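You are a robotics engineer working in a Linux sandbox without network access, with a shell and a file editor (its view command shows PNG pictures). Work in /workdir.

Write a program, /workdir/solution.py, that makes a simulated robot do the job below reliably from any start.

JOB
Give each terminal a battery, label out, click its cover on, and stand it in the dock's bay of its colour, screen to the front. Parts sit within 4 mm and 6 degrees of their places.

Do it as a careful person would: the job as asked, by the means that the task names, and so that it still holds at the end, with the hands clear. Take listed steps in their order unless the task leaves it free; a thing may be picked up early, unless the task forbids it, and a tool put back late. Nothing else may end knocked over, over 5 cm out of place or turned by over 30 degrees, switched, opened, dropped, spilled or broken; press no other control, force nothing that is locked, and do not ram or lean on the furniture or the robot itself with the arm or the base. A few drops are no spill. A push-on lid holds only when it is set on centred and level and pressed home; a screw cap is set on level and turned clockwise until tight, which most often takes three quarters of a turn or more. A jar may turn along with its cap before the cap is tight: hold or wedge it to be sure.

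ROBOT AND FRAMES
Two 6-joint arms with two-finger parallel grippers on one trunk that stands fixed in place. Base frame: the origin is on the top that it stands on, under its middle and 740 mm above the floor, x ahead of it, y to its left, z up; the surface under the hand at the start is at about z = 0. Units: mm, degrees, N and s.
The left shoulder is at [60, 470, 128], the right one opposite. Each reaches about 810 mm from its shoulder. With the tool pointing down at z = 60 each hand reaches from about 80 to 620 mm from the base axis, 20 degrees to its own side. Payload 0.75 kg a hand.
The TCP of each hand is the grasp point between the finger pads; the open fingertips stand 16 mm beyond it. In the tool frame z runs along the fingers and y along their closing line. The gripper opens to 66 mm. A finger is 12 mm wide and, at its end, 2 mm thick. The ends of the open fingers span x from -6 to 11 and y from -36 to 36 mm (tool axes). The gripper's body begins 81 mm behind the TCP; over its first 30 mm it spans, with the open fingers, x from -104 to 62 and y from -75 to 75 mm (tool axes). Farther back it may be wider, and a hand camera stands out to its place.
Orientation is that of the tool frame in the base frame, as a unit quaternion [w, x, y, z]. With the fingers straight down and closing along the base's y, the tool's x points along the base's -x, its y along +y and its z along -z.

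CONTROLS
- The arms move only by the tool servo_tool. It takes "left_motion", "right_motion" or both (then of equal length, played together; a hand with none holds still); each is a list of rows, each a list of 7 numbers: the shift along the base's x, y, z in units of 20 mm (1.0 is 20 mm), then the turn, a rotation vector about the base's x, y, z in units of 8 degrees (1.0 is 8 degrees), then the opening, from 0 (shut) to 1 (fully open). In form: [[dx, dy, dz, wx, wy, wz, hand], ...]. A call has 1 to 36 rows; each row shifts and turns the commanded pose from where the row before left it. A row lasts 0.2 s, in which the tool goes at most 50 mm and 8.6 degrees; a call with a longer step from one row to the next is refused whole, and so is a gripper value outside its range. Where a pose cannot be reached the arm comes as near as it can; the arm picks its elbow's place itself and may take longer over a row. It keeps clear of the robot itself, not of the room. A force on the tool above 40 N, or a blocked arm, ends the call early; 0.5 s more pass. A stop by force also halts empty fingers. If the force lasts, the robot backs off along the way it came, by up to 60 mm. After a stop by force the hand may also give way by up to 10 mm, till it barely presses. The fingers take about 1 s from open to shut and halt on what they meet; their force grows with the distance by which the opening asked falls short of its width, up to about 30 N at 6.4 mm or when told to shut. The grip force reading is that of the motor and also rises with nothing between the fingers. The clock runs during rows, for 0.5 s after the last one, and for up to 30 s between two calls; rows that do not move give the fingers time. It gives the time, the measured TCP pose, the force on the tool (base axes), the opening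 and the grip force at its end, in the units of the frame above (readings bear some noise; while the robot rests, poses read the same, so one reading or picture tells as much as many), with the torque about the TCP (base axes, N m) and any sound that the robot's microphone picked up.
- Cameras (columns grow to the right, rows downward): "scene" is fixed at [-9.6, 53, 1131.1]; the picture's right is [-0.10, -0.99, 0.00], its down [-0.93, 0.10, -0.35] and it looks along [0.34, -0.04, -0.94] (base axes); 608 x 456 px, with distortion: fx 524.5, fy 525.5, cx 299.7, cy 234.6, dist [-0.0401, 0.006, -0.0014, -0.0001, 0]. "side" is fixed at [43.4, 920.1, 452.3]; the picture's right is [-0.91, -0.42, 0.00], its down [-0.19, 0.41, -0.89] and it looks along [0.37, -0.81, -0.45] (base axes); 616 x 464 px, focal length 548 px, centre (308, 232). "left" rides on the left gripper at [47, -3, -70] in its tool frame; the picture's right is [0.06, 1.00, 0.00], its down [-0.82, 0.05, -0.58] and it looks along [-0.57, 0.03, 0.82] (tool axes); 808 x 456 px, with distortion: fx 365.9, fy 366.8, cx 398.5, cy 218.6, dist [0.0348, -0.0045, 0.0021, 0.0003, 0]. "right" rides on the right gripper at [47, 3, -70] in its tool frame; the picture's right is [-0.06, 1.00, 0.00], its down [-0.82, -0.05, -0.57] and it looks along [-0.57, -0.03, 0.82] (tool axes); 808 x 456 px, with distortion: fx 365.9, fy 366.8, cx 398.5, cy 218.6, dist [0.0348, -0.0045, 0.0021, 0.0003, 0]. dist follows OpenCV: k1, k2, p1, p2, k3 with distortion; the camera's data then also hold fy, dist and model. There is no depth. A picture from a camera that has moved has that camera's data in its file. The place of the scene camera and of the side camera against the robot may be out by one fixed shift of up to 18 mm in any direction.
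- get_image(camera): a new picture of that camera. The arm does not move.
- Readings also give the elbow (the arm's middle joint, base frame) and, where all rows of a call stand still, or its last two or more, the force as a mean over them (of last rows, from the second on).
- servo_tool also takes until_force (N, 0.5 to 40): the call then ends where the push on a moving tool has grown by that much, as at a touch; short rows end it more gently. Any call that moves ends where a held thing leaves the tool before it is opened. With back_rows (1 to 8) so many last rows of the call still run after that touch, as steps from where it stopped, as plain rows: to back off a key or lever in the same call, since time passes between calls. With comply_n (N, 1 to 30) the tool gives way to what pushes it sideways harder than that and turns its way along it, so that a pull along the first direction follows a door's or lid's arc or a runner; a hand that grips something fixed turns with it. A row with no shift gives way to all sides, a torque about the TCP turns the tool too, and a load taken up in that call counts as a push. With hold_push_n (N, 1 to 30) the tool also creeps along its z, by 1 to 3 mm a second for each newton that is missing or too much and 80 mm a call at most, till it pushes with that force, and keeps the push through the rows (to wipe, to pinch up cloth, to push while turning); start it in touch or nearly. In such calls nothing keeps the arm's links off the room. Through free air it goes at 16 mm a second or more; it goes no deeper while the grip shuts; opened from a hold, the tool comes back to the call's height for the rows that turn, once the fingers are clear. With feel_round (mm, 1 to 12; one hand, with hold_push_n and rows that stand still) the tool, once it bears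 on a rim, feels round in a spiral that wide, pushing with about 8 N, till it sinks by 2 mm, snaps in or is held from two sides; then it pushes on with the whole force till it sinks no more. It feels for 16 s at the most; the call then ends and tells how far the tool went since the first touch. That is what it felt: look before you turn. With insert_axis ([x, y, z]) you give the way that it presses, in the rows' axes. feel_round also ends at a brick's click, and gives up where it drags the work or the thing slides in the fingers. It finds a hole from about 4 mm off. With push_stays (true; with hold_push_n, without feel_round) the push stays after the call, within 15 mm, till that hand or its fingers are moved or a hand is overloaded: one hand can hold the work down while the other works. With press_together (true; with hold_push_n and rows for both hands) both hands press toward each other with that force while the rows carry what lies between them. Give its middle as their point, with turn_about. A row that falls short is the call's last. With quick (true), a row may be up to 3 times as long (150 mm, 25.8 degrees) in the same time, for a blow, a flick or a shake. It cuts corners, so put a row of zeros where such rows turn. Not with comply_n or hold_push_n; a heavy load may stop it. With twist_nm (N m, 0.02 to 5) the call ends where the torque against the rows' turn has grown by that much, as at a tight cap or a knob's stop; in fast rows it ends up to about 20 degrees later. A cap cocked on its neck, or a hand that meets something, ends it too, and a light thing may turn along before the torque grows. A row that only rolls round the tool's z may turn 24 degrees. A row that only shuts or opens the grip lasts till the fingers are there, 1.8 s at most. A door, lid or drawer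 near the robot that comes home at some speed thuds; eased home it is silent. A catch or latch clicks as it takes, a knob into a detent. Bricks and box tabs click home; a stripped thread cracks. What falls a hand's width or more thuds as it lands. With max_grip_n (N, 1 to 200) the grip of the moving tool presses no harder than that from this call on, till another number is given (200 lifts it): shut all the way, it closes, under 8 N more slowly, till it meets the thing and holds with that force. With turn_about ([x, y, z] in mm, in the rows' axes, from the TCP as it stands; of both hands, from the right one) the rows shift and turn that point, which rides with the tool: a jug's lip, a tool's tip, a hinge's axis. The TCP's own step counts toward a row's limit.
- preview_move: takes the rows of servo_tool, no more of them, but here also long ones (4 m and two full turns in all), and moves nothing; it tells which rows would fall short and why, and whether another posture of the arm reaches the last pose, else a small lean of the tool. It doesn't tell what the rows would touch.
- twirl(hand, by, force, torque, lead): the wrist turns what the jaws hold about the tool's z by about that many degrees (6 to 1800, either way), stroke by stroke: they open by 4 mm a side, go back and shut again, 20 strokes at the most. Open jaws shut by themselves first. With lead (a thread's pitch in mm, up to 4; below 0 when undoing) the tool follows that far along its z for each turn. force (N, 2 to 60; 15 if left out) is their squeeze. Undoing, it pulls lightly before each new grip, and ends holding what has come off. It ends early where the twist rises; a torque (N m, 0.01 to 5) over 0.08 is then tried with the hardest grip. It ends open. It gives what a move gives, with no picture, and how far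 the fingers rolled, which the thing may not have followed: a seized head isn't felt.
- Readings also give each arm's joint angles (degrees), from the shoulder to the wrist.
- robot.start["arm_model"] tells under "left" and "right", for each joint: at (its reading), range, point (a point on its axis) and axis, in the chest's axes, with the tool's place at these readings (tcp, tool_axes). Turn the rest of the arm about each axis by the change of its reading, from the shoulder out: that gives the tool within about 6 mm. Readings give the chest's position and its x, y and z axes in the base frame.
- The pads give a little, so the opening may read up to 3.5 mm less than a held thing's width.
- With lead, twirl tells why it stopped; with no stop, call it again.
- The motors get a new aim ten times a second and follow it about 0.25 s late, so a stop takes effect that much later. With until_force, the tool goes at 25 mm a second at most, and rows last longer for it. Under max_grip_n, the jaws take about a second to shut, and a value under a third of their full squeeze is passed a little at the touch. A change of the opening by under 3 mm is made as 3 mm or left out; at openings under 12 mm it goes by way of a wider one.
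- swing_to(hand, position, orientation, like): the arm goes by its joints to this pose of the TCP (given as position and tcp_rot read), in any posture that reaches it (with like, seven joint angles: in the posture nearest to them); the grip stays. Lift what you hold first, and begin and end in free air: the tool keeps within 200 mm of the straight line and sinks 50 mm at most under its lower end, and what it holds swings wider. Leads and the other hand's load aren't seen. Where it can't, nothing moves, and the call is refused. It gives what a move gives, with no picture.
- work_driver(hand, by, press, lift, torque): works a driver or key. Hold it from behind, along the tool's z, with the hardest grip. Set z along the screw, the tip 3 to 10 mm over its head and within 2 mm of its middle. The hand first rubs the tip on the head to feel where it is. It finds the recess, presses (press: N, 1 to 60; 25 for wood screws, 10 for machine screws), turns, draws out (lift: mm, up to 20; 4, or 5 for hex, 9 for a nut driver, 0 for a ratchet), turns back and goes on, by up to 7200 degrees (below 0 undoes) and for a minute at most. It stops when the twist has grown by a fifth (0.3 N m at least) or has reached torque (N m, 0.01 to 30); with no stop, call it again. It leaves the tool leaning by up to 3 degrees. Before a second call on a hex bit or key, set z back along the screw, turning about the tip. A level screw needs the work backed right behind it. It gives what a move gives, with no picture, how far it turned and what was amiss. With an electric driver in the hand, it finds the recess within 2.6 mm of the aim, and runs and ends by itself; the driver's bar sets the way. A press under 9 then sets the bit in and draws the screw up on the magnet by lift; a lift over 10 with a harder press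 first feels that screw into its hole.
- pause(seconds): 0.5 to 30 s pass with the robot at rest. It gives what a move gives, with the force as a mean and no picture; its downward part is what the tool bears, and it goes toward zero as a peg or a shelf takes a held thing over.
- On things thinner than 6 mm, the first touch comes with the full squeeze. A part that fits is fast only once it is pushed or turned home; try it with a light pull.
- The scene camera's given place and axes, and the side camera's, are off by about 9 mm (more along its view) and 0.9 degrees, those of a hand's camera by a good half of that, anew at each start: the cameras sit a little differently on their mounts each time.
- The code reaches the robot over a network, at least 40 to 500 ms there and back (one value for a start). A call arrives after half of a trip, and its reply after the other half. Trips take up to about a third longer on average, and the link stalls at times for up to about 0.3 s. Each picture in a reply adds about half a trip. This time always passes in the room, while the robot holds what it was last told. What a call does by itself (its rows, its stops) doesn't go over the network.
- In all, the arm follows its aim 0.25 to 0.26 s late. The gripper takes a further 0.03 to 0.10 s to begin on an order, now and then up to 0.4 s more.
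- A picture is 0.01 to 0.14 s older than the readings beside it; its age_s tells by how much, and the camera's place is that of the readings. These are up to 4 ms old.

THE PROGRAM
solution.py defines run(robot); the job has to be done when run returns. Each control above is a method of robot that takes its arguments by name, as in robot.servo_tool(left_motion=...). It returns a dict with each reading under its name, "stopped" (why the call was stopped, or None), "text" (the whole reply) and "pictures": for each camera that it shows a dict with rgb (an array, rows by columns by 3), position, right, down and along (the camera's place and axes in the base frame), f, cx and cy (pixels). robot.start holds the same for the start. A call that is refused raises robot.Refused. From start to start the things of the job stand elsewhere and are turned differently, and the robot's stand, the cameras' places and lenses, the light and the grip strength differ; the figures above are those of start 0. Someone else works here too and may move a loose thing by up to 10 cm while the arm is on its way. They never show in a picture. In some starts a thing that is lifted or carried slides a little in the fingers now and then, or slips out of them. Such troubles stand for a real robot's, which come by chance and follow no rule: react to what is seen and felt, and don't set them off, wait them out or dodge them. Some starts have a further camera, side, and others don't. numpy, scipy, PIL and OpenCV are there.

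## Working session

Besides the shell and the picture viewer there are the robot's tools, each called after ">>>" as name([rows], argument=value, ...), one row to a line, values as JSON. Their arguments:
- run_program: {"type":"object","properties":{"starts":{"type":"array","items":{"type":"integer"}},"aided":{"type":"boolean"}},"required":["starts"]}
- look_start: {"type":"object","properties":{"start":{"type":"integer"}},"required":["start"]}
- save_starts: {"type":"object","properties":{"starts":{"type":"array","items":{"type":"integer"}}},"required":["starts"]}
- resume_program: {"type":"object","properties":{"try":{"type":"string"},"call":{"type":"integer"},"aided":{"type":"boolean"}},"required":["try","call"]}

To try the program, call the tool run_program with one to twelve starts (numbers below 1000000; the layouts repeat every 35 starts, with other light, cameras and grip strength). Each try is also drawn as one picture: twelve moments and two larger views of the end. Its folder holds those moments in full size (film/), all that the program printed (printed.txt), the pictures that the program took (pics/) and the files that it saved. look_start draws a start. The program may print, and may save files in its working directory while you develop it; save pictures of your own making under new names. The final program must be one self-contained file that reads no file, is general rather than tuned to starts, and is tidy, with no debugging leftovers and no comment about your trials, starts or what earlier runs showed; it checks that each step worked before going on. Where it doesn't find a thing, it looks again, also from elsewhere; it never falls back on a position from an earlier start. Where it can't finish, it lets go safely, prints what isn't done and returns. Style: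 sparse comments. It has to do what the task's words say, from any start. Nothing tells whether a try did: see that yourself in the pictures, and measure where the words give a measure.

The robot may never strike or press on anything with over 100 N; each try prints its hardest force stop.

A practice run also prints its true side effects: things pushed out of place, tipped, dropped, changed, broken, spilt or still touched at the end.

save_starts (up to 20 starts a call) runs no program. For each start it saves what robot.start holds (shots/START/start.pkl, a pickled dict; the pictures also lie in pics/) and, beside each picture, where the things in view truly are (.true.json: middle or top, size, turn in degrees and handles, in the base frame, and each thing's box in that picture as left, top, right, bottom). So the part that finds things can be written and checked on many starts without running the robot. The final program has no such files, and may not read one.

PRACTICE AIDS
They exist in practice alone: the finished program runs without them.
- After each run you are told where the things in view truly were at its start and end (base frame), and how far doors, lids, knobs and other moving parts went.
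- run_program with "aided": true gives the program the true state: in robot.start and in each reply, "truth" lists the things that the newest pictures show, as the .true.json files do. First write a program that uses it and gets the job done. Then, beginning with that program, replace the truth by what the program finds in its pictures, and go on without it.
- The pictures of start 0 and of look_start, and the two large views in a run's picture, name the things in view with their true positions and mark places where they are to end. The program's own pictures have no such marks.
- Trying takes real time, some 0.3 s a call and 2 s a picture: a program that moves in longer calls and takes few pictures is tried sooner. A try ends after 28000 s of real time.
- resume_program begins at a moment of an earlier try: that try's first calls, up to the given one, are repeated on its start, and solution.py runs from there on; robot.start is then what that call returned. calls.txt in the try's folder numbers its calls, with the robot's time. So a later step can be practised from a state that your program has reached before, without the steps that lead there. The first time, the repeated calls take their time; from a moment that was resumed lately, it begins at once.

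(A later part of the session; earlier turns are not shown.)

```bash
cd /workdir; cat src/f_world.py
```

```text
# ---------------------------------------------------------------- the world as seen

MODEL_ERROR = np.diag(np.square([0.2, 0.2, 0.25, 0.2, 0.2, 0.12]))
ON_TABLE = np.array([150, 150, 0.2, 0.15, 0.15, 60])
TUMBLED = np.array([25, 25, 25, 15, 15, 15])
JUST_PLACED = np.array([3, 3, 0.3, 0.2, 0.2, 3])
NUDGE = np.array([4, 4, 0, 0, 0, 3])
GOOD_FIT = 0.6
GATE = 45


class World:
    def __init__(self, robot):
        self.robot, self.filter = robot, Filter()
        self.left, self.right = self.arms = [Arm(robot, name, self.filter) for name in SIDES]
        self.dock = Thing(self.filter, 'dock', dock_shape())
        self.bays = {}
        self.terminals = [Thing(self.filter, 'terminal', terminal_shape(colour, 0), colour) for colour in COLOURS]
        self.things = [self.dock] + self.terminals + [
            Thing(self.filter, kind, shape) for kind, shape in (('battery', BATTERY), ('cover', COVER)) for _ in COLOURS]

    def other(self, arm):
        return self.right if arm is self.left else self.left

    def in_bay(self, terminal, height=0):
        return self.dock.T @ frame(Y, Z, X, (-10.5, self.bays[terminal.colour], BAY_FLOOR + 68 + height))

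    def boxes(self, arm, without=()):
        """All that stands in the way of an arm or of its camera."""
        boxes = self.other(arm).boxes() + FIXTURES
        if self.dock.known:
            boxes.append((self.dock.T @ BACKDROP[0], *BACKDROP[1:]))
        return boxes + [box for t in self.things if t.known and t not in without for box in t.boxes()]

    def occluders(self, arm, thing):
        """What hides a thing. A cover is also lost against what is dark, which is therefore drawn to the camera."""
        to_camera = inverse(arm.camera)
        boxes = [(to_camera @ T, low, high) for T, low, high in self.boxes(arm, [thing])]
        if thing.kind == 'cover':
            dark = [t for t in self.things if t.known and t is not thing and t.kind in ('dock', 'cover')]
            boxes += [(np.diag([0.1, 0.1, 0.1, 1]) @ to_camera @ T, low, high)
                      for body in dark + [self.other(arm)] for T, low, high in body.boxes()]
        return Boxes(boxes)

    def picture(self, arm):
        picture = self.robot.get_image(camera=arm.name)['pictures'][arm.name]
        arm.read_camera(picture)
        if arm.white is None:
            arm.white = table_colour(picture['rgb'])
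        return View(picture, arm.white)

    def fit_fingers(self, view, arm):
        """Finds how the camera sits on the gripper."""
        shape, expected = finger_shape(arm.gap), inverse(arm.camera) @ arm.T
        _, points, out = shape.seen_from(inverse(expected)[:3, 3])
        shifts = box_points((-17, -14, -25), (17, 14, 25), 2.3)
        dark = np.clip(feature_map(view.rgb, 'dark'), 0, 1)
        inside, outside = (view.sample(dark, view.project(apply(expected, shifts[:, None] + points + k * out)))
                           for k in (-1.2, 1.2))
        H = np.zeros((6, len(self.filter.P)))
        H[:, arm.eye.states] = -adjoint(arm.eye.local)
        prior = self.filter.spread(H) + MODEL_ERROR
        fit = view.fit(shape, expected, prior, start=expected @ pose(shifts[(inside - outside).mean(1).argmax()]), reach=8)
        if fit and fit.quality > 0.7 and fit.shift @ np.linalg.solve(prior, fit.shift) < GATE:
            self.filter.update(H, prior, fit)

    def look(self, arm, survey=False):
        """Takes a picture and brings all that it shows up to date."""
        view = self.picture(arm)
        if survey and arm.gap > 60:
            self.fit_fingers(view, arm)
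        view.mask_fingers(inverse(arm.camera) @ arm.T, arm.gap)
        for thing in self.things:
            thing.seen = None
            if thing.parent:
                thing.seen = self.track_held(view, arm, thing)
            elif thing.known:
                thing.seen = self.track_loose(view, arm, thing)
            if thing.seen is False and not thing.parent:
                thing.seen = self.search(view, arm, thing, thing.surroundings(190))
            elif survey and not thing.known and (arm.has_seen_dock or thing.kind in ('dock', 'terminal')):
                thing.seen = (thing.astray and self.search_tumbled(view, arm, thing)
                              or self.search(view, arm, thing, TABLE) or None)
            arm.has_seen_dock |= bool(self.dock.seen)
        return view

    def track(self, view, arm, thing, start=None):
        """True if the thing shows where expected, False if it does not, None if it is out of sight."""
        ray = arm.camera[:3, 3] - thing.T[:3, 3]
        if start is None and norm(ray) > 620:
            return None
        H = adjoint(inverse(thing.T)) @ (thing.jacobian() - arm.eye.jacobian())
        prior = self.filter.spread(H) + MODEL_ERROR
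        if start is None and not thing.parent and np.sqrt(prior[0, 0] + prior[1, 1]) > 15:
            return None if thing.kind in ('battery', 'cover') else False
        fit = view.fit(thing.shape, inverse(arm.camera) @ thing.T, prior, self.occluders(arm, thing),
                       start, None if start is None else 4)
        if fit is None:
            return None
        if fit.quality < GOOD_FIT or fit.shift @ np.linalg.solve(prior, fit.shift) > GATE:
            return False if thing.parent or norm(ray) < 450 and angle(ray, Z) < 58 else None
        self.filter.update(H, prior, fit)
        return True

    def track_loose(self, view, arm, thing):
        """Follows a thing that may have been nudged."""
        seen = self.track(view, arm, thing)
        if seen is False and thing is not self.dock:
            before = self.filter.P.copy()
            thing.doubt(NUDGE)
            if self.track(view, arm, thing):
                return True
            self.filter.P = before
        return seen

    def track_held(self, view, arm, thing):
        """Follows a thing that may have slid between the pads."""
        along_pads = thing.local[1, :3]**2
        slide = np.r_[1 - along_pads, 1.5 * along_pads] + 0.1
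        for sigma in (0.4, 2.5, 7):
            thing.doubt(sigma * slide)
            seen = self.track(view, arm, thing)
            if seen is not False:
                return seen
        self.filter.loosen(thing.states, 2.5 * slide, keep=0)
        return False

    def try_pose(self, view, arm, thing, T, sigma):
        """How well the thing fits near the pose T, and its fitted pose."""
        H = adjoint(inverse(T)) @ arm.eye.jacobian()
        prior = self.filter.spread(H) + np.diag(sigma**2) + MODEL_ERROR
        expected = inverse(arm.camera) @ T
        reach = int(np.clip(7 * view.focal[0] / norm(expected[:3, 3]), 7, 28))
        fit = view.fit(thing.shape, expected, prior, self.occluders(arm, thing), reach=reach)
        if not fit or fit.visible < (0.9 if thing.kind == 'battery' else 0.6):
            return 0, T
        if fit.shift[2:5] @ np.linalg.solve(prior[2:5, 2:5], fit.shift[2:5]) > 20:
            return 0, T
        return fit.quality, T @ pose(fit.shift[:3], fit.shift[3:])

    def best_pose(self, view, arm, thing, rivals, sigma):
        """Which of some poses fits clearly best, as (quality, fitted pose, pose); None if none does."""
        fits = [(*self.try_pose(view, arm, thing, T, sigma), T) for T in rivals]
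        quality, fitted, _ = best = max(fits, key=lambda fit: fit[0])
        if any(q > quality - 0.12 and norm(twist(inverse(fitted) @ T)[3:]) > 30 for q, T, _ in fits):
            return None
        ray = unit((fitted - arm.camera)[:3, 3])
        alike = [t for t in self.things if t.known and t is not thing and t.shape is thing.shape]
        distinct = all(norm(np.cross((t.T - fitted)[:3, 3], ray)) > 16 for t in alike)
        return best if distinct and quality > 0.72 else None

    def adopt(self, view, arm, thing, fitted, T, sigma):
        M = inverse(arm.camera) @ fitted
        if thing is self.dock and not self.read_bays(view, M):
            return False
        if not (thing.known and self.track(view, arm, thing, M)):
            thing.assume(T, sigma)
            thing.known = bool(self.track(view, arm, thing, M))
        return thing.known

    def search(self, view, arm, thing, area):
        """Looks for a thing that lies flat anywhere in an area of the table."""
        blob, taken = thing.shape.blob, Boxes(self.boxes(arm, [thing]))
        marks = [(x, y, blob.high / 2) for x, y, _, _ in blob.rects]
        found = [best for rivals in view.detect(blob, arm.camera, area, self.occluders(arm, thing))
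                 if taken.distance(apply(rivals[0], marks)).min() > 4
                 and (best := self.best_pose(view, arm, thing, rivals, ON_TABLE))]
        return bool(found) and self.adopt(view, arm, thing, *max(found, key=lambda best: best[0])[1:], ON_TABLE)

    def search_tumbled(self, view, arm, thing):
        """Looks for a thing that may lean or lie on others; a terminal may be on any face, or in its bay."""
        shape, occluders = thing.shape, self.occluders(arm, thing)
        wells = [t for t in self.terminals if t.stage == 0 and thing.kind == 'battery']
        if thing.kind == 'terminal':
            area, rolls = TABLE, (0, 90, 180, 270)
            groups = [[self.in_bay(thing)]] if thing.stage == 2 else []
        else:
            area, rolls = thing.surroundings(160), (0,)
            groups = [[t.T @ BATTERY_SEAT] for t in wells]
            groups += [[thing.settled() @ pose((x, y, 18))] for x, y in product((-14, 0, 14), repeat=2)]
        for height in (0, 25, 55):
            for ways in view.detect(shape.blob, raised(arm.camera, -height), area, occluders, hollow=len(rolls) > 1):
                groups.append([raised(T, height) @ shape.lying(roll) for T in ways for roll in rolls])
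        solid = Boxes(self.boxes(arm, [thing, self.dock] + wells))
        supports = Boxes([box for t in self.things if t is not thing for box in t.boxes()] + FIXTURES)
        unseen = 18 * any(not t.known for t in self.things if t is not thing)
        fits = filter(None, (self.best_pose(view, arm, thing, rivals, TUMBLED) for rivals in groups))
        for _, T, _ in sorted(fits, key=lambda best: -best[0]):
            points = apply(T, shape.surface)
            lowest = points[:, 2].min()
            rests = lowest > -9 and min(lowest - unseen, supports.distance(points).min()) < 7
            if rests and solid.distance(points).mean() > 3:
                return self.adopt(view, arm, thing, T, T, TUMBLED)
        return False

    def shows_inside(self, view, arm, cover):
        """Whether a cover is seen from its hollow side, which is darker along the walls."""
        points = box_points((-18, -20, 6), (18, 20, 6), 4).reshape(11, -1, 3)
        shade = np.median(view.sample(view.rgb, view.project(apply(inverse(arm.camera) @ cover.T, points))), (1, 2))
        return shade[0] + shade[-1] < 1.72 * shade[5]

    def read_bays(self, view, M):
        bays = {}
        for y in BAYS:
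            pixels = view.project(apply(M, box_points((-36, y - 20, BAY_FLOOR), (-26, y + 20, BAY_FLOOR), 5)))[None]
            rgb = view.sample(view.rgb, pixels)
            share, colour = max((feature_map(rgb, colour).mean(), colour) for colour in COLOURS)
            if share > 0.3:
                bays[colour] = y
        if len(bays) == len(BAYS):
            self.bays = bays
        return len(bays) >= 3 and bays.items() <= self.bays.items()
```

```bash
cd /workdir; cat src/a_geometry.py src/b_models.py src/d_filter.py
```

```text
"""Gives each terminal a battery and a cover and stands it in the dock's bay of its colour.

The hand cameras fit edge models of the things; a Kalman filter turns these fits into
the things' poses and the arms' reading errors. Units: mm, degrees, N.
"""
from collections import namedtuple
from itertools import product

import cv2
import numpy as np
from scipy.signal import fftconvolve
from scipy.spatial.transform import Rotation

RAD = np.pi / 180
X, Y, Z = np.eye(3)
norm = np.linalg.norm


# ---------------------------------------------------------------- geometry

def pose(shift=(0, 0, 0), turn=(0, 0, 0)):
    T = np.eye(4)
    T[:3, :3] = cv2.Rodrigues(np.asarray(turn, float) * RAD)[0]
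    T[:3, 3] = shift
    return T


def frame(x, y, z, origin=(0, 0, 0)):
    return np.r_[np.c_[x, y, z, origin], [[0, 0, 0, 1.0]]]


def rotvec(R):
    return Rotation.from_matrix(R).as_rotvec() / RAD


def twist(T):
    return np.r_[T[:3, 3], rotvec(T[:3, :3])]


def inverse(T):
    return frame(*T[:3, :3], -T[:3, 3] @ T[:3, :3])


def apply(T, points):
    return np.asarray(points, float) @ T[:3, :3].T + T[:3, 3]


def adjoint(T):
    """Maps a twist in the frame T to the same twist in the base frame."""
    A = np.zeros((6, 6))
    A[:3, :3] = A[3:, 3:] = T[:3, :3]
    A[:3, 3:] = np.cross(T[:3, 3], T[:3, :3].T).T * RAD
    return A


def raised(T, height):
    return pose(height * Z) @ T


def above(T, height):
    """T shifted along its most upright axis."""
    up = T[:3, np.abs(T[2, :3]).argmax()]
    return pose(height * np.sign(up[2]) * up) @ T


def flattened(T):
    return pose(T[:3, 3] * [1, 1, 0], np.arctan2(T[1, 0], T[0, 0]) / RAD * Z)


def unit(v):
    return v / np.maximum(norm(v, axis=-1, keepdims=True), 1e-9)


def dot(a, b):
    return (a * b).sum(-1)


def angle(a, b):
    return np.arccos(np.clip(dot(unit(a), unit(b)), -1, 1)) / RAD


def wrap(degrees):
    return (degrees + 180) % 360 - 180


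def box_points(low, high, step):
    return np.array(list(product(*(np.linspace(a, b, int((b - a) // step) + 2) for a, b in zip(low, high)))))


class Boxes:
    """A set of oriented boxes, each given as (pose, low corner, high corner)."""

    def __init__(self, boxes):
        self.inverse = np.linalg.inv([T for T, _, _ in boxes])
        self.low = np.array([low for _, low, _ in boxes], float)[:, None]
        self.high = np.array([high for _, _, high in boxes], float)[:, None]

    def local(self, points):
        return points @ self.inverse[:, :3, :3].transpose(0, 2, 1) + self.inverse[:, None, :3, 3]

    def distances(self, points):
        p = self.local(points)
        d = np.maximum(self.low - p, p - self.high)
        return norm(np.maximum(d, 0), axis=2) + np.minimum(d.max(2), 0)

    def distance(self, points):
        return self.distances(points).min(0)

    def hide(self, eye, points, margin):
        start = self.local(eye[None])
        ray = self.local(points) - start
        ray[np.abs(ray) < 1e-9] = 1e-9
        a, b = (self.low - margin - start) / ray, (self.high + margin - start) / ray
        enter, leave = np.minimum(a, b).max(2), np.maximum(a, b).min(2)
        return ((enter < leave) & (enter < 1) & (enter > 0)).any(0)


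# ---------------------------------------------------------------- kinematics

SIDES = {'left': 1, 'right': -1}
LINKS = (((0, 0, 0), Z), ((0, 0, 0), Y), ((59.55, 0, 300), Y), ((300, 0, 0), X), ((0, 0, 0), Y), ((0, 0, 0), X))
JOINT_ZERO = np.array([0, 0, 90, 0, 0, 0])
JOINT_LOW = np.array([-171, -100, 29, -171, 12, -171])
JOINT_HIGH = np.array([171, 66, 173, 171, 123, 171])
FLANGE = frame(-Z, Y, X, 199.8 * X)
DOWN = frame(-X, Y, -Z)


def shoulder(side):
    return np.array([60, 470 * side, 128.0])


def chain(origin, joints):
    """The frames of the six joints, then that of the tool."""
    frames = [pose(origin)]
    for (shift, axis), q in zip(LINKS, joints - JOINT_ZERO):
        frames.append(frames[-1] @ pose(shift, axis * q))
    return frames[1:] + [frames[-1] @ FLANGE]


def forward(origin, joints):
    return chain(origin, joints)[-1]


def solve(origin, T):
    """The joints for a tool pose, with the elbow up and the wrist bent."""
    R, wrist = np.split((T @ inverse(FLANGE))[:3], [3], axis=1)
    x, y, z = wrist[:, 0] - origin
    upper, fore, reach = np.hypot(59.55, 300), 300, norm([x, y, z])
    rise = np.arctan2(z, np.hypot(x, y))
    at_shoulder = np.arccos(np.clip((upper**2 + reach**2 - fore**2) / (2 * upper * reach), -1, 1))
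    at_wrist = np.arccos(np.clip((fore**2 + reach**2 - upper**2) / (2 * fore * reach), -1, 1))
    waist, slope = np.arctan2(y, x) / RAD, (at_wrist - rise) / RAD
    lean = 90 - (rise + at_shoulder + np.arctan2(59.55, 300)) / RAD
    M = (pose(turn=waist * Z) @ pose(turn=slope * Y))[:3, :3].T @ R
    bend = np.array([np.arctan2(M[1, 0], -M[2, 0]), np.arccos(np.clip(M[0, 0], -1, 1)), np.arctan2(M[0, 1], M[0, 2])])
    return np.r_[waist, lean, slope + 90 - lean, bend / RAD]


def over_table(side, azimuth, radius, height, pitch=0, roll=0):
    """A tool pose round the shoulder; azimuth counts toward the middle, pitch leans the fingers outward."""
    ring = pose(shoulder(side) * [1, 1, 0], -side * azimuth * Z) @ pose((radius, 0, height))
    return ring @ pose(turn=side * roll * Z) @ pose(turn=-pitch * Y) @ DOWN


# ---------------------------------------------------------------- models

COLOURS = ('red', 'yellow', 'green', 'blue')
FEATURES = COLOURS + ('vivid', 'dark', 'band')

# An edge is either the outline between two faces or a mark that shows while both face the camera.
# Its feature falls in the direction `out`; `steep` is how squarely the first face has to be seen.
Edge = namedtuple('Edge', 'start end face1 face2 out feature radius mark steep', defaults=(0, True, -1))
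# Rectangles (x, y, half width, half length) that a feature fills between two heights.
Blob = namedtuple('Blob', 'feature low high rects yaws ways', defaults=(range(0, 180, 10), (0, 180)))


def box_edges(low, high, feature, radius=0):
    corner = {-1: np.add(low, radius), 1: np.subtract(high, radius)}
    edges = []
    for (a, b, c), i, j in product(((X, Y, Z), (Y, X, Z), (Z, X, Y)), (-1, 1), (-1, 1)):
        base = corner[i] * b + corner[j] * c
        edges.append(Edge(base + corner[-1] * a, base + corner[1] * a, i * b, j * c, i * b + j * c,
                          feature, radius, False))
    return edges


def outline(points, z, feature, face=Z, hole=False, steep=0.25):
    """A flat mark with its corners given anticlockwise."""
    points = [np.r_[p, z] for p in points]
    return [Edge(a, b, face, face, unit(np.cross(b - a, Z)) * (-1 if hole else 1), feature, steep=steep)
            for a, b in zip(points, points[1:] + points[:1])]


def shortened(edge):
    inset = 0.18 * (edge.end - edge.start)
    return edge._replace(start=edge.start + inset, end=edge.end - inset)


def rectangle(x0, x1, y0, y1):
    return [(x0, y0), (x1, y0), (x1, y1), (x0, y1)]


class Shape:
    """Solid boxes, and points along the edges that show in a picture."""

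    def __init__(self, solids, edges, blob=None, step=3):
        self.solids, self.blob = solids, blob
        self.surface = np.vstack([box_points(low, high, 25) for low, high in solids])
        self.body = Boxes([(pose(), *solid) for solid in solids])
        rows = []
        for e in edges:
            span = np.subtract(e.end, e.start)
            count = int(np.clip(norm(span) // step, 1, 24))
            rows += [(e.start + span * (i + 1) / (count + 1), span / count, e.face1, e.face2, e.out,
                      FEATURES.index(e.feature), e.radius, e.mark, e.steep) for i in range(count)]
        (self.points, self.along, self.face1, self.face2, self.out,
         self.feature, self.radius, self.mark, self.steep) = map(np.array, zip(*rows))
        self.margin = np.minimum(self.body.distances(self.points) - 0.5, 1.5)[..., None]

    def seen_from(self, eye):
        """The indices of the edge points that show, their places and their outward directions."""
        ray = unit(eye - self.points)
        a, b = dot(self.face1, ray), dot(self.face2, ray)
        shows = np.flatnonzero(np.where(self.mark, np.minimum(a, b) > 0, a * b < 0) & (a > self.steep))
        if len(self.solids) > 1:
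            shows = shows[~self.body.hide(eye, self.points[shows], self.margin[:, shows])]
        out = unit(np.cross(self.along[shows], ray[shows]))
        out *= np.sign(dot(out, self.out[shows]))[:, None]
        return shows, self.points[shows] + out * self.radius[shows, None], out

    def lying(self, roll):
        """The pose on the table's origin when rolled about its length."""
        x, _, z = apply(pose(turn=roll * Y), self.surface).T
        return pose((-(x.min() + x.max()) / 2, 0, -z.min()), roll * Y)


# Origins lie under the middle of a thing as it lies at first; y points to its top end.
BATTERY_SEAT = pose((0, 12, 9))
COVER_SEAT = pose((0, 12, 21))
BATTERY_BOX = ((-18, -28, 0), (18, 28, 18))
COVER_BOX = ((-22.85, -33.35, 0), (22.85, 33.35, 11.6))
TERMINAL_BOX = ((-27.9, -67.7, 0), (27.9, 67.7, 21))
BAYS = (135, 45, -45, -135)
BAY_RIM, BAY_FLOOR = 54.5, 24


def label_edges(seat):
    y, z = seat[1:3, 3]
    return (outline(rectangle(-15.85, 15.85, y + 12.9, y + 24.8), z + 18, 'green')
            + outline(rectangle(-11.35, 10.15, y - 17.8, y - 9.2), z + 18, 'dark')[1:])


def terminal_shape(colour, stage):
    """A terminal that is empty (stage 0), has its battery (1) or has its cover too (2)."""
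    ring = [(12 + 4.45 * np.cos(a * RAD), 57 + 4.45 * np.sin(a * RAD)) for a in range(0, 360, 40)]
    # In a flat view the screen hides the coloured rim behind it.
    edges = [e._replace(steep=-0.7) if e.face2[2] < 0 else e for e in box_edges(*TERMINAL_BOX, colour, 1.5)]
    edges += outline(ring, 21, colour, hole=True)
    edges += outline(rectangle(-12.9, 12.9, -24.05, -16.85), 0, 'yellow', face=-Z, steep=0.68)
    solids = [TERMINAL_BOX]
    if stage == 0:
        for e in outline(rectangle(-19, 19, -17, 41), 21, colour, hole=True, steep=0.55):
            edges.append(shortened(e)._replace(face2=e.out + 0.3 * Z, out=e.out + Z, mark=False))
        for e in outline(rectangle(-16.6, 16.6, -14.9, 38.2), 9, colour, hole=True, steep=0.55):
            edges.append(shortened(e)._replace(face2=e.out + 0.1 * Z))
    if stage == 1:
        solids.append(apply(BATTERY_SEAT, BATTERY_BOX))
        edges += label_edges(BATTERY_SEAT)
    if stage == 2:
        solids.append(apply(COVER_SEAT, COVER_BOX))
        edges += box_edges(*solids[-1], 'dark', 0.5)
    return Shape(solids, edges, Blob(colour, 0, 21, [(0, 0, 28, 68)]))


def dock_shape():
    """Its origin lies on the table under the middle of the row of bays; x points away from the front."""
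    body = ((-50, -185, 0), (34, 185, BAY_FLOOR))
    edges = [e for y in BAYS for e in outline(rectangle(-40.15, -21.85, y - 26.1, y + 26.1), BAY_FLOOR - 0.2, 'vivid')]
    sockets = [((-17, y - 34.75, 0), (17, y + 34.75, BAY_RIM)) for y in BAYS]
    patches = Blob('vivid', BAY_FLOOR, BAY_FLOOR, [(-31, y, 9, 26) for y in BAYS], range(-45, 46, 3), [0])
    return Shape([body] + sockets, edges, patches)


def finger_shape(gap):
    edges = []
    for s in (1, -1):
        outer, base, tip, inner, root = np.array(
            [(8.46, 2.77, 15), (16.55, 19.7, -25), (8.3, 0, 16.2), (-1.5, 0, 16.2), (-18.07, 4.45, -30)]
        ) * [1, s, 1] + s * gap / 2 * Y
        for a, b, out in ((outer, base, X + Z), (tip, inner, Z - s * Y), (inner, root, -X - s * Y)):
            edges.append(Edge(a, b, X - Z, X - Z, out, 'dark'))
    return Shape([((0, 0, 0), (0, 0, 0))], edges, step=1.5)


BATTERY = Shape([BATTERY_BOX], label_edges(pose()), Blob('band', 18, 18, [(0, 19, 16, 6)]), step=1.5)
COVER = Shape([COVER_BOX], box_edges(*COVER_BOX, 'dark', 0.5), Blob('dark', 0, 12, [(0, 0, 23, 33)], ways=[0]))

# The pole between the arms and the arms' feet.
FIXTURES = [(pose(), (-45, -45, 0), (45, 45, 40)), (pose(), (-45, -25, 0), (25, 25, 1200))]
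for foot in (pose(shoulder(side) * [1, 1, 0]) for side in SIDES.values()):
    FIXTURES += [(foot, (-200, -50, 0), (0, 50, 45)), (foot, (-38, -38, 0), (38, 38, 170))]
    FIXTURES += [(foot @ pose(turn=yaw * Z), (-r, -0.41 * r, 0), (r, 0.41 * r, height))
                 for r, height in ((102, 12), (62, 80)) for yaw in (0, 45, 90, 135)]
# Whatever stands behind the dock on its left, in the dock's frame: a board that leans back.
BACKDROP = (pose((40, 0, 0), 27 * Y), (0, 40, 0), (150, 680, 305))
# The gripper without its fingers, in the tool frame.
GRIPPER = (((-104, -75, -111), (62, 75, -81)), ((-104, -45, -170), (45, 45, -111)),
           ((30, -24, -105), (78, 24, -60)), ((-25, -25, -230), (25, 25, -170)))


# ---------------------------------------------------------------- estimates

class Filter:
    """The joint covariance of all estimates; each member applies its own share of a correction."""

    def __init__(self):
        self.P = np.zeros((0, 0))
        self.members = []

    def add(self, member, sigma):
        member.states = len(self.P) + np.arange(len(sigma))
        self.members.append(member)
        self.P = np.pad(self.P, (0, len(sigma)))
        self.loosen(member.states, sigma)

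    def loosen(self, states, sigma, keep=1.0):
        self.P[states] *= keep
        self.P[:, states] *= keep
        self.P[states, states] += np.square(sigma)

    def spread(self, H):
        return H @ self.P @ H.T

    def update(self, H, prior, fit):
        information = np.linalg.inv(prior)
        gain = self.P @ H.T @ information
        step = gain @ fit.shift
        self.P -= gain @ (prior - fit.covariance) @ gain.T
        self.P = (self.P + self.P.T) / 2
        for member in self.members:
            member.correct(step[member.states])
        # A large step leaves a share of its size as linearisation error.
        size = norm(fit.shift[3:]) * RAD
        self.P += np.diag((size * step)**2)


class Frame:
    """An estimated pose, in the base frame or relative to a parent."""

    def __init__(self, estimates, parent=None, sigma=np.zeros(6)):
        self.filter, self.parent, self.local = estimates, parent, pose()
        estimates.add(self, sigma)

    @property
    def T(self):
        return self.parent.T @ self.local if self.parent else self.local

    def jacobian(self):
        J = self.parent.jacobian() if self.parent else np.zeros((6, len(self.filter.P)))
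        J[:, self.states] += adjoint(self.T)
        return J

    def correct(self, step):
        self.local = self.local @ pose(step[:3], step[3:])

    def assume(self, T, sigma, parent=None):
        self.parent = parent
        self.local = inverse(parent.T) @ T if parent else T
        self.filter.loosen(self.states, sigma, keep=0)

    def doubt(self, sigma):
        self.filter.loosen(self.states, sigma)


class Thing(Frame):
    def __init__(self, estimates, kind, shape, colour=None):
        super().__init__(estimates)
        self.kind, self.shape, self.colour = kind, shape, colour
        self.name = f'{colour} {kind}' if colour else kind
        self.known = self.seen = self.astray = False
        self.stage = 0

    def boxes(self):
        return [(self.T, low, high) for low, high in self.shape.solids]

    def surroundings(self, reach):
        return self.T[:2, 3] - reach, self.T[:2, 3] + reach

    def lose(self):
        self.assume(self.T, np.zeros(6))
        self.known, self.astray = False, True

    @property
    def roll(self):
        """Which face is down, as a turn about the length; for a held thing, once the hand points down."""
        x, _, z = -self.local[2, :3] if self.parent else self.local[2, :3]
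        return 90 * round(np.arctan2(-x, z) / RAD / 90) % 360

    def settled(self):
        """The nearest pose flat on the table."""
        lying = self.shape.lying(self.roll)
        return flattened(self.T @ inverse(lying)) @ lying

    def awry(self):
        """Whether it stands on its side, or leans or lies on something else."""
        off = twist(inverse(self.settled()) @ self.T)
        return self.roll % 180 > 0 or norm(off[:3]) > 3.5 or norm(off[3:]) > 6
```

```bash
cd /workdir; cat src/c_vision.py src/e_arm.py
```

```text
# ---------------------------------------------------------------- pictures

TABLE = ((-110, -640), (690, 640))
# A fit: the twist from the expected pose, its covariance, the share of the visible edges that were found
# and the share of the edges that were visible.
Fit = namedtuple('Fit', 'shift covariance quality visible')


def feature_map(rgb, feature):
    """About 1 where a white-balanced picture shows the feature and 0 on the table."""
    r, g, b = rgb[..., 0], rgb[..., 1], rgb[..., 2]
    value = np.maximum(np.maximum(r, g), b) + 12
    if feature == 'dark':
        tint = np.maximum(0.8 * (value - 12) - np.minimum(np.minimum(r, g), b), 0)
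        return -np.log((value + 3 * tint) / 150) / 0.7
    if feature == 'vivid':
        return np.max([feature_map(rgb, colour) for colour in COLOURS], 0)
    if feature == 'red':
        excess = r - np.maximum(g, b) - 0.6 * np.abs(g - b)
    elif feature == 'yellow':
        excess = np.minimum(r, 1.1 * g) - b - 0.5 * np.abs(0.85 * r - g)
    elif feature == 'green':
        excess = 1.5 * (g - np.maximum(r, b))
    elif feature == 'band':
        excess = 1.3 * (g - r) - 3 * np.maximum(b - g, 0)
    else:
        excess = 1.3 * (b - np.maximum(r, g))
    return np.clip((excess / value - 0.1) / 0.2, 0, 1)


def table_colour(rgb):
    pixels = rgb[::4, ::4].reshape(-1, 3).astype(float)
    value = pixels.max(1)
    plain = (value >= np.percentile(value, 55)) & (pixels.min(1) > 0.68 * value) & (value < 250)
    return np.median(pixels[plain], 0) if plain.any() else np.full(3, 150.0)


class View:
    """One picture of a hand camera."""

    def __init__(self, picture, white):
        self.rgb = cv2.GaussianBlur(picture['rgb'] * np.float32(150 / white), (0, 0), 0.7)
        self.focal = np.array([picture['f'], picture.get('fy', picture['f'])])
        self.centre = np.array([picture['cx'], picture['cy']])
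        self.distortion = np.array(picture.get('dist', np.zeros(5)), float)
        self.clear = np.ones(self.rgb.shape[:2], np.float32)

    def project(self, points):
        """Pixels of points given in the camera's frame."""
        depth = np.maximum(points[..., 2], 1e-3)
        x, y = np.clip(points[..., 0] / depth, -3, 3), np.clip(points[..., 1] / depth, -3, 3)
        r = np.minimum(x * x + y * y, 3)
        k1, k2, p1, p2, k3 = self.distortion
        scale = 1 + r * (k1 + r * (k2 + r * k3))
        return np.stack([x * scale + 2 * p1 * x * y + p2 * (r + 2 * x * x),
                         y * scale + 2 * p2 * x * y + p1 * (r + 2 * y * y)], -1) * self.focal + self.centre

    @staticmethod
    def sample(image, pixels):
        return cv2.remap(image, pixels.astype(np.float32), None, cv2.INTER_LINEAR)

    def mask_fingers(self, tool, gap):
        """Rules out the pixels that the fingers cover; tool is the tool's pose in the camera's frame."""
        covered = np.zeros(self.clear.shape, np.uint8)
        for s in (1, -1):
            corners = np.array([(-33, 6, -60), (-18, 4.4, -30), (-1.5, 0, 16.2), (8.3, 0, 16.2), (8.5, 2.8, 15),
                                (17, 20, -25), (24, 60, -28), (24, 150, -28), (-33, 150, -60)])
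            pixels = self.project(apply(tool, (corners + gap / 2 * Y) * [1, s, 1]))
            cv2.fillPoly(covered, [pixels.round().astype(np.int32)], 1)
        self.clear = np.float32(cv2.dilate(covered, np.ones((9, 9))) == 0)

    def gradient(self, M, points, normals):
        """How far each point moves along its normal, in pixels, for a twist of the pose M."""
        p = apply(M, points)
        g = normals * self.focal / p[:, 2:]
        g = np.c_[g, -dot(g, p[:, :2]) / p[:, 2]] @ M[:3, :3]
        return np.c_[g, np.cross(points, g) * RAD]

    def edge_points(self, shape, M, occluders):
        """The shape's edge points that should show: indices, places, pixels, normals, steps along the edge."""
        index, points, out = shape.seen_from(inverse(M)[:3, 3])
        p = apply(M, points)
        pixels = self.project(p)
        along = (self.project(apply(M, points + 0.01 * shape.along[index])) - pixels) * 100
        normals = unit(along[:, ::-1] * [1, -1])
        normals *= np.sign(dot(self.project(apply(M, points + 0.1 * out)) - pixels, normals))[:, None]
        shows = p[:, 2] > 25
        if len(p):
            around = pixels[:, None] + np.array([-3, 0, 3])[:, None] * normals[:, None]
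            shows &= self.sample(self.clear, around).min(1) > 0.99
        if occluders and shows.any():
            shows[shows] = ~occluders.hide(np.zeros(3), p[shows], 1)
        return index[shows], points[shows], pixels[shows], normals[shows], along[shows]

    def find_edges(self, features, pixels, normals, along, reach):
        """Searches along the normals for a fall of the features; gives its offsets and its contrast."""
        steps = np.arange(-reach - 4, reach + 5)
        line = pixels[:, None] + steps[:, None] * normals[:, None]
        spread = unit(along) * np.minimum(norm(along, axis=1, keepdims=True), 8)
        rgb = np.mean([self.sample(self.rgb, line + k * spread[:, None]) for k in (-0.4, -0.2, 0, 0.2, 0.4)], 0)
        level = np.zeros(line.shape[:2])
        for feature in set(features):
            level[features == feature] = feature_map(rgb[features == feature], FEATURES[feature])
        clear = self.sample(self.clear, line) > 0.99
        contrast = np.clip(level[:, 2:-6] - level[:, 6:-2], 0, 1.2) * (clear[:, 2:-6] & clear[:, 6:-2])
        best = (contrast * (1 - 0.4 * (steps[4:-4] / (reach + 1))**2)).argmax(1)
        rows = np.arange(len(best))
        slope = dot(rgb[:, :-1] - rgb[:, 1:], (rgb[rows, best + 2] - rgb[rows, best + 6])[:, None])
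        weight = np.maximum(slope[rows[:, None], best[:, None] + np.arange(2, 6)], 0)**2 + 1e-6
        return best - reach + weight @ np.arange(-1.5, 2) / weight.sum(1), contrast[rows, best]

    def fit(self, shape, expected, prior, occluders=None, start=None, reach=None):
        """Fits the shape's pose in the camera's frame; None if too little of it is in view."""
        M = expected if start is None else start
        information = np.linalg.inv(prior)
        final = 2
        while final:
            index, points, pixels, normals, along = self.edge_points(shape, M, occluders)
            weight = np.minimum(norm(along, axis=1) / 4, 1)
            if weight.sum() < 8:
                return None
            if reach is None:
                J = self.gradient(M, points, normals)
                reach = int(np.clip(3 * np.sqrt(dot(J @ prior, J).mean()), 4, 32))
            offsets, contrast = self.find_edges(shape.feature[index], pixels, normals, along, reach)
            found = pixels + offsets[:, None] * normals
            for k in range(3):
                residual = dot(found - self.project(apply(M, points)), normals)
                J = self.gradient(M, points, normals)
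                scale = max(1.0, 0.5 * reach * 0.7**k)
                w = weight * (contrast > 0.25) / (scale * (1 + (residual / scale)**2))**2
                covariance = np.linalg.inv(J.T @ (J * w[:, None]) + information)
                step = covariance @ (J.T @ (w * residual) - information @ twist(inverse(expected) @ M))
                M = M @ pose(step[:3], step[3:])
            final -= reach <= 4
            reach = max(3, int(reach * 0.6))
        per_mm = self.focal[0] / apply(M, points)[:, 2]
        hit = (contrast > 0.25) & (np.abs(residual) < np.clip(0.7 * per_mm, 2, 3))
        groups = weight[:, None] * np.c_[np.abs(J[:, :2]) / per_mm[:, None], shape.mark[index]]
        slack = 0.04 * weight.sum()
        quality = ((groups[hit].sum(0) + slack * hit.mean()) / (groups.sum(0) + slack)).min()
        visible = len(index) / max(len(shape.seen_from(inverse(M)[:3, 3])[0]), len(index))
        return Fit(twist(inverse(expected) @ M), covariance, quality, visible)

    def detect(self, blob, camera, area, occluders, hollow=False, count=4):
        """Table poses at which the blob shows best in a top view of the area; if hollow, its rim will do."""
        rects = np.array(blob.rects, float)
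        cell = max(2.5, rects[:, 2].min() / 6)
        xs, ys = (np.arange(low, high, cell, dtype=np.float32) for low, high in zip(*area))
        ground = np.stack(np.broadcast_arrays(xs[None], ys[:, None], np.float32(0)), -1)
        level, known = np.inf, True
        for height in {blob.low, blob.high}:
            points = apply(inverse(camera), ground + height * Z)
            pixels = self.project(points)
            known &= (self.sample(self.clear, pixels) > 0.99) & (norm(points, axis=2) < 720) & (points[..., 2] > 25)
            rgb = self.sample(self.rgb, pixels)
            here = feature_map(rgb, blob.feature)
            if blob.feature == 'dark':
                here = np.clip(here - 0.3 - 2 * feature_map(rgb, 'vivid'), 0, 1)
            if hollow:
                here = cv2.morphologyEx(cv2.dilate(here * known, None), cv2.MORPH_CLOSE, np.ones((15, 15)))
            level = np.minimum(level, here)
        level = np.float32(level * known)
        shown = level > 0.05
        if shown.any():
            level[shown] *= ~occluders.hide(np.zeros(3), apply(inverse(camera), ground[shown] + blob.high * Z), 2)
        middle = rects[:, :2].mean(0)
        rects[:, :2] -= middle
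        radius = int(norm(np.abs(rects[:, :2]) + rects[:, 2:] + 8, axis=1).max() / cell) + 1
        if level.sum() * cell**2 < rects[:, 2:].prod(1).sum():
            return []
        x, y, width, height = cv2.boundingRect(np.uint8(level > 0.1))
        level, xs, ys = level[y:y + height, x:x + width], xs[x:], ys[y:]
        grid = np.stack(np.meshgrid(*[np.arange(-radius, radius + 1) * cell] * 2), -1)
        scores = []
        for yaw in blob.yaws:
            local = grid @ pose(turn=yaw * Z)[:2, :2]
            outside = (np.abs(local[:, :, None] - rects[:, :2]) - rects[:, 2:]).max(3).min(2)
            inner, ring = outside < 0, (outside > 1) & (outside < 8)
            kernel = np.float32(inner / inner.sum() - ring / ring.sum())
            scores.append(fftconvolve(level, kernel, 'same'))
        best, poses = np.max(scores, 0), []
        for _ in range(count):
            i, j = np.unravel_index(best.argmax(), best.shape)
            if best[i, j] < 0.25:
                break
            yaw = blob.yaws[np.argmax([score[i, j] for score in scores])]
            poses.append([pose((xs[j], ys[i], 0), (yaw + way) * Z) @ pose(np.r_[-middle, 0]) for way in blob.ways])
            cv2.circle(best, (int(j), int(i)), int(0.8 * radius), 0, -1)
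        return poses


# ---------------------------------------------------------------- arms

class Setback(Exception):
    """A step did not work out; the job is taken up again from what is then seen."""


# The joints' readings are off by a constant and by a smaller part that drifts with the posture.
OFFSET_SIGMA = np.full(6, 2.0)
DRIFT_SIGMA = np.array([0.06, 0.09, 0.09, 0.09, 0.09, 0.07])
SHOULDER_SIGMA = np.full(3, 4.0)
DRIFT_RANGE = 80
# How far a joint trails its aim because of friction, and how much it scatters.
PLAY = np.array([0.25, 0.7, 0.38, 0.06, 0.05, 0.13])
SCATTER = np.array([0.07, 0.1, 0.17, 0.1, 0.17, 0.1])
MOST_SAG = np.array([2, 3, 4, 7, 5, 7])
# In N mm per degree.
STIFFNESS = np.array([750, 4600, 4000, 180, 650, 180])
FULL_GAP = 66
FINGERTIP = np.array([3, 0, 16])
# Sections of a finger: height along the tool, x from and to, thickness.
FINGER = ((16, -2, 9, 3), (5, -6, 11, 7), (-8, -11, 14, 13), (-28, -18, 18, 21), (-50, -28, 28, 45), (-81, -30, 30, 45))
GRIPPER_POINTS = np.vstack([box_points(low, high, 30) for low, high in GRIPPER])
FINGER_POINTS = np.array([(x, y, z) for z, x0, x1, t in FINGER for x in (x0, (x0 + x1) / 2, x1) for y in (0, t)])


def tool_points(gap):
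    finger = FINGER_POINTS + gap / 2 * Y
    return np.vstack([GRIPPER_POINTS, finger, finger * [1, -1, 1]])


class Arm:
    """Moves one arm by its true joint angles, as far as they are known."""

    def __init__(self, robot, name, estimates):
        self.robot, self.name, self.side, self.filter = robot, name, SIDES[name], estimates
        self.nominal = shoulder(self.side)
        self.errors = np.zeros(15)
        estimates.add(self, np.r_[OFFSET_SIGMA, DRIFT_SIGMA, SHOULDER_SIGMA])
        self.mount = pose((47.2, -2.9 * self.side, -69.5), (90 - 3.45 * self.side) * Z) @ pose(turn=-35.11 * X)
        self.eye = Frame(estimates, self, (5, 4, 7, 0.4, 0.4, 0.4))
        self.white = None
        self.has_seen_dock = False
        self.held = None
        self.opening = 1.0
        self.clicks = 0
        self.bias = np.zeros(3)
        self.read(robot.start)
        self.aim = self.reading.copy()
        self.last_look = self.reading.copy()
        self.trail = np.zeros(6)
        self.sag = np.zeros(6)

    def read(self, reply):
        w, x, y, z = reply[f'{self.name}_tcp_rot']
        self.reported = reply[f'{self.name}_position']
        T = pose(self.reported + self.bias, Rotation.from_quat([x, y, z, w]).as_rotvec() / RAD)
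        self.reading = solve(self.nominal, T)
        self.gap = reply[f'{self.name}_finger_gap']
        self.correct(0)

    def read_camera(self, picture):
        u, _, v = np.linalg.svd(np.c_[picture['right'], picture['down'], picture['along']])
        T = frame(*(u @ v).T, picture['position']) @ inverse(self.mount)
        self.bias += 0.2 * np.clip(T[:3, 3] - self.reported - self.bias, -1, 1)
        self.reading = solve(self.nominal, T)
        keep = np.exp(-norm(self.reading - self.last_look) / DRIFT_RANGE)
        self.filter.loosen(self.states[6:12], DRIFT_SIGMA * np.sqrt(1 - keep**2) + 0.005, keep)
        self.errors[6:12] *= keep
        self.last_look = self.reading
        self.correct(0)

    def correct(self, step):
        self.errors += step
        self.joints = self.reading + self.errors[:6] + self.errors[6:12]
        self.shoulder = self.nominal + self.errors[12:]
        *self.frames, self.T = chain(self.shoulder, self.joints)

    def solve(self, T):
        return solve(self.shoulder, T)

    @property
    def offset(self):
        return self.joints - self.reading

    def margin(self, joints):
        return min((joints - self.offset - JOINT_LOW).min(), (JOINT_HIGH + self.offset - joints).min())

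    def jacobian(self):
        J = np.zeros((6, len(self.filter.P)))
        columns = [adjoint(T)[:, 3:] @ axis for T, (_, axis) in zip(self.frames, LINKS)]
        J[:, self.states] = np.c_[np.transpose(columns * 2), np.eye(6, 3)]
        return J

    @property
    def camera(self):
        return self.eye.T @ self.mount

    def boxes(self):
        boxes = [(self.T, low, high) for low, high in GRIPPER]
        for (z1, *_), (z0, x0, x1, t) in zip(FINGER, FINGER[1:]):
            y = self.gap / 2
            boxes += [(self.T, (x0, y, z0), (x1, y + t, z1)), (self.T, (x0, -y - t, z0), (x1, -y, z1))]
        return boxes + [(self.frames[1], (-35, -50, 0), (70, 50, 330)), (self.frames[2], (0, -40, -30), (320, 40, 30))]

    def servo(self, rows, **options):
        try:
            reply = self.robot.servo_tool(**{f'{self.name}_motion': rows}, **options)
        except self.robot.Refused as refusal:
            self.aim = self.reading + self.sag
            return str(refusal)
        self.read(reply)
        self.reply = reply
        self.clicks += 'snap' in str(reply.get('heard'))
        if reply['stopped']:
            self.aim = self.reading.copy()
        elif any('out of reach' in key for key in reply) and np.abs(self.aim - self.reading - self.sag).max() > 1.5:
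            self.aim = self.reading + self.sag
            return 'out of reach'
        return reply['stopped']

    def rows_to(self, aim, speed):
        """Rows that take the commanded pose to the joints `aim` at up to `speed` mm a row."""
        def steps(count):
            poses = [forward(self.nominal, q) for q in np.linspace(self.aim, aim, count + 1)]
            return np.array([np.r_[b[:3, 3] - a[:3, 3], rotvec(b[:3, :3] @ a[:3, :3].T)]
                             for a, b in zip(poses, poses[1:])])
        probe = steps(1 + int(np.abs(aim - self.aim).max() // 10))
        count = max(len(probe) * max(norm(probe[:, :3], axis=1).max() / speed, norm(probe[:, 3:], axis=1).max() / 7.5),
                    np.abs(aim - self.aim).max() / 9, 1)
        rows = steps(int(np.ceil(count))) / np.repeat([20, 8], 3)
        self.aim = aim
        return [row.tolist() + [self.opening] for row in rows]

    def follow(self, path, speed=36, free=True, **options):
        """Runs through a list of joint angles. A free move also learns how far the arm sags."""
        rows, here, run = [], self.joints, 0
        for joints in path:
            step = joints - here
            self.trail = np.where(np.abs(step) > SCATTER, np.sign(step), self.trail)
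            run = np.maximum(run * self.trail, 0) * self.trail + step
            rows += self.rows_to(joints - self.offset + self.sag + PLAY * self.trail, speed)
            here = joints
        rows.append([0] * 6 + [self.opening])
        for i in range(0, len(rows), 36):
            if stopped := self.servo(rows[i:i + 36], **options):
                return stopped
        if free:
            lag = self.aim - self.reading - self.sag
            self.trail = np.where(run * self.trail > 1.5, self.trail, np.clip(lag / PLAY, -1, 1))
            surprise = lag - PLAY * self.trail
            log('    sag', self.name, self.sag, surprise)
            sag = self.sag + surprise - 0.5 * np.clip(surprise, -SCATTER, SCATTER)
            # More than the arm can sag means that the robot's aim is not the one kept here.
            self.sag = np.clip(sag, -MOST_SAG, MOST_SAG)
            self.aim = self.aim + self.sag - sag
        return None

    def line_path(self, goal, start=None):
        start = self.T if start is None else start
        step = twist(inverse(start) @ goal)
        count = 1 + int(max(norm(step[:3]) / 20, norm(step[3:]) / 6))
        return [self.solve(start @ pose(step[:3] * t, step[3:] * t)) for t in np.arange(1, count + 1) / count]

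    def line(self, goal, speed=25, **options):
        return self.follow(self.line_path(goal), speed, **options)

    def push(self, rest, force):
        """Leans from the aim `rest` so that the tool bears with a force without creeping sideways."""
        torques = [T[:3, :3] @ axis @ np.cross((self.T - T)[:3, 3], force) for T, (_, axis) in zip(self.frames, LINKS)]
        return self.servo(self.rows_to(rest + torques / STIFFNESS, 4) + [[0] * 6 + [self.opening]] * 2)

    def wipe(self, goal, force):
        """Goes to a pose while the fingertips bear on what lies just under them, and lifts off."""
        step = self.solve(goal) - self.joints
        rows = [[0] * 6 + [self.opening]] * 5 + self.rows_to(self.aim + step, 6)
        stopped = self.servo(rows, hold_push_n=force) or self.servo([[0, 0, 1, 0, 0, 0, self.opening]] * 3)
        if not stopped:
            self.trail = np.sign(self.joints - self.solve(goal))
            self.aim = self.reading + self.sag + PLAY * self.trail
        return stopped

    def grip(self, gap, **options):
        self.opening = float(np.clip(gap / FULL_GAP, 0, 1))
        return self.servo([[0] * 6 + [self.opening]] * 2, **options)

    def miss(self, goal):
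        """From the tool to a goal: the shift in base axes and the angle."""
        return goal[:3, 3] - self.T[:3, 3], norm(rotvec(goal[:3, :3] @ self.T[:3, :3].T))
```

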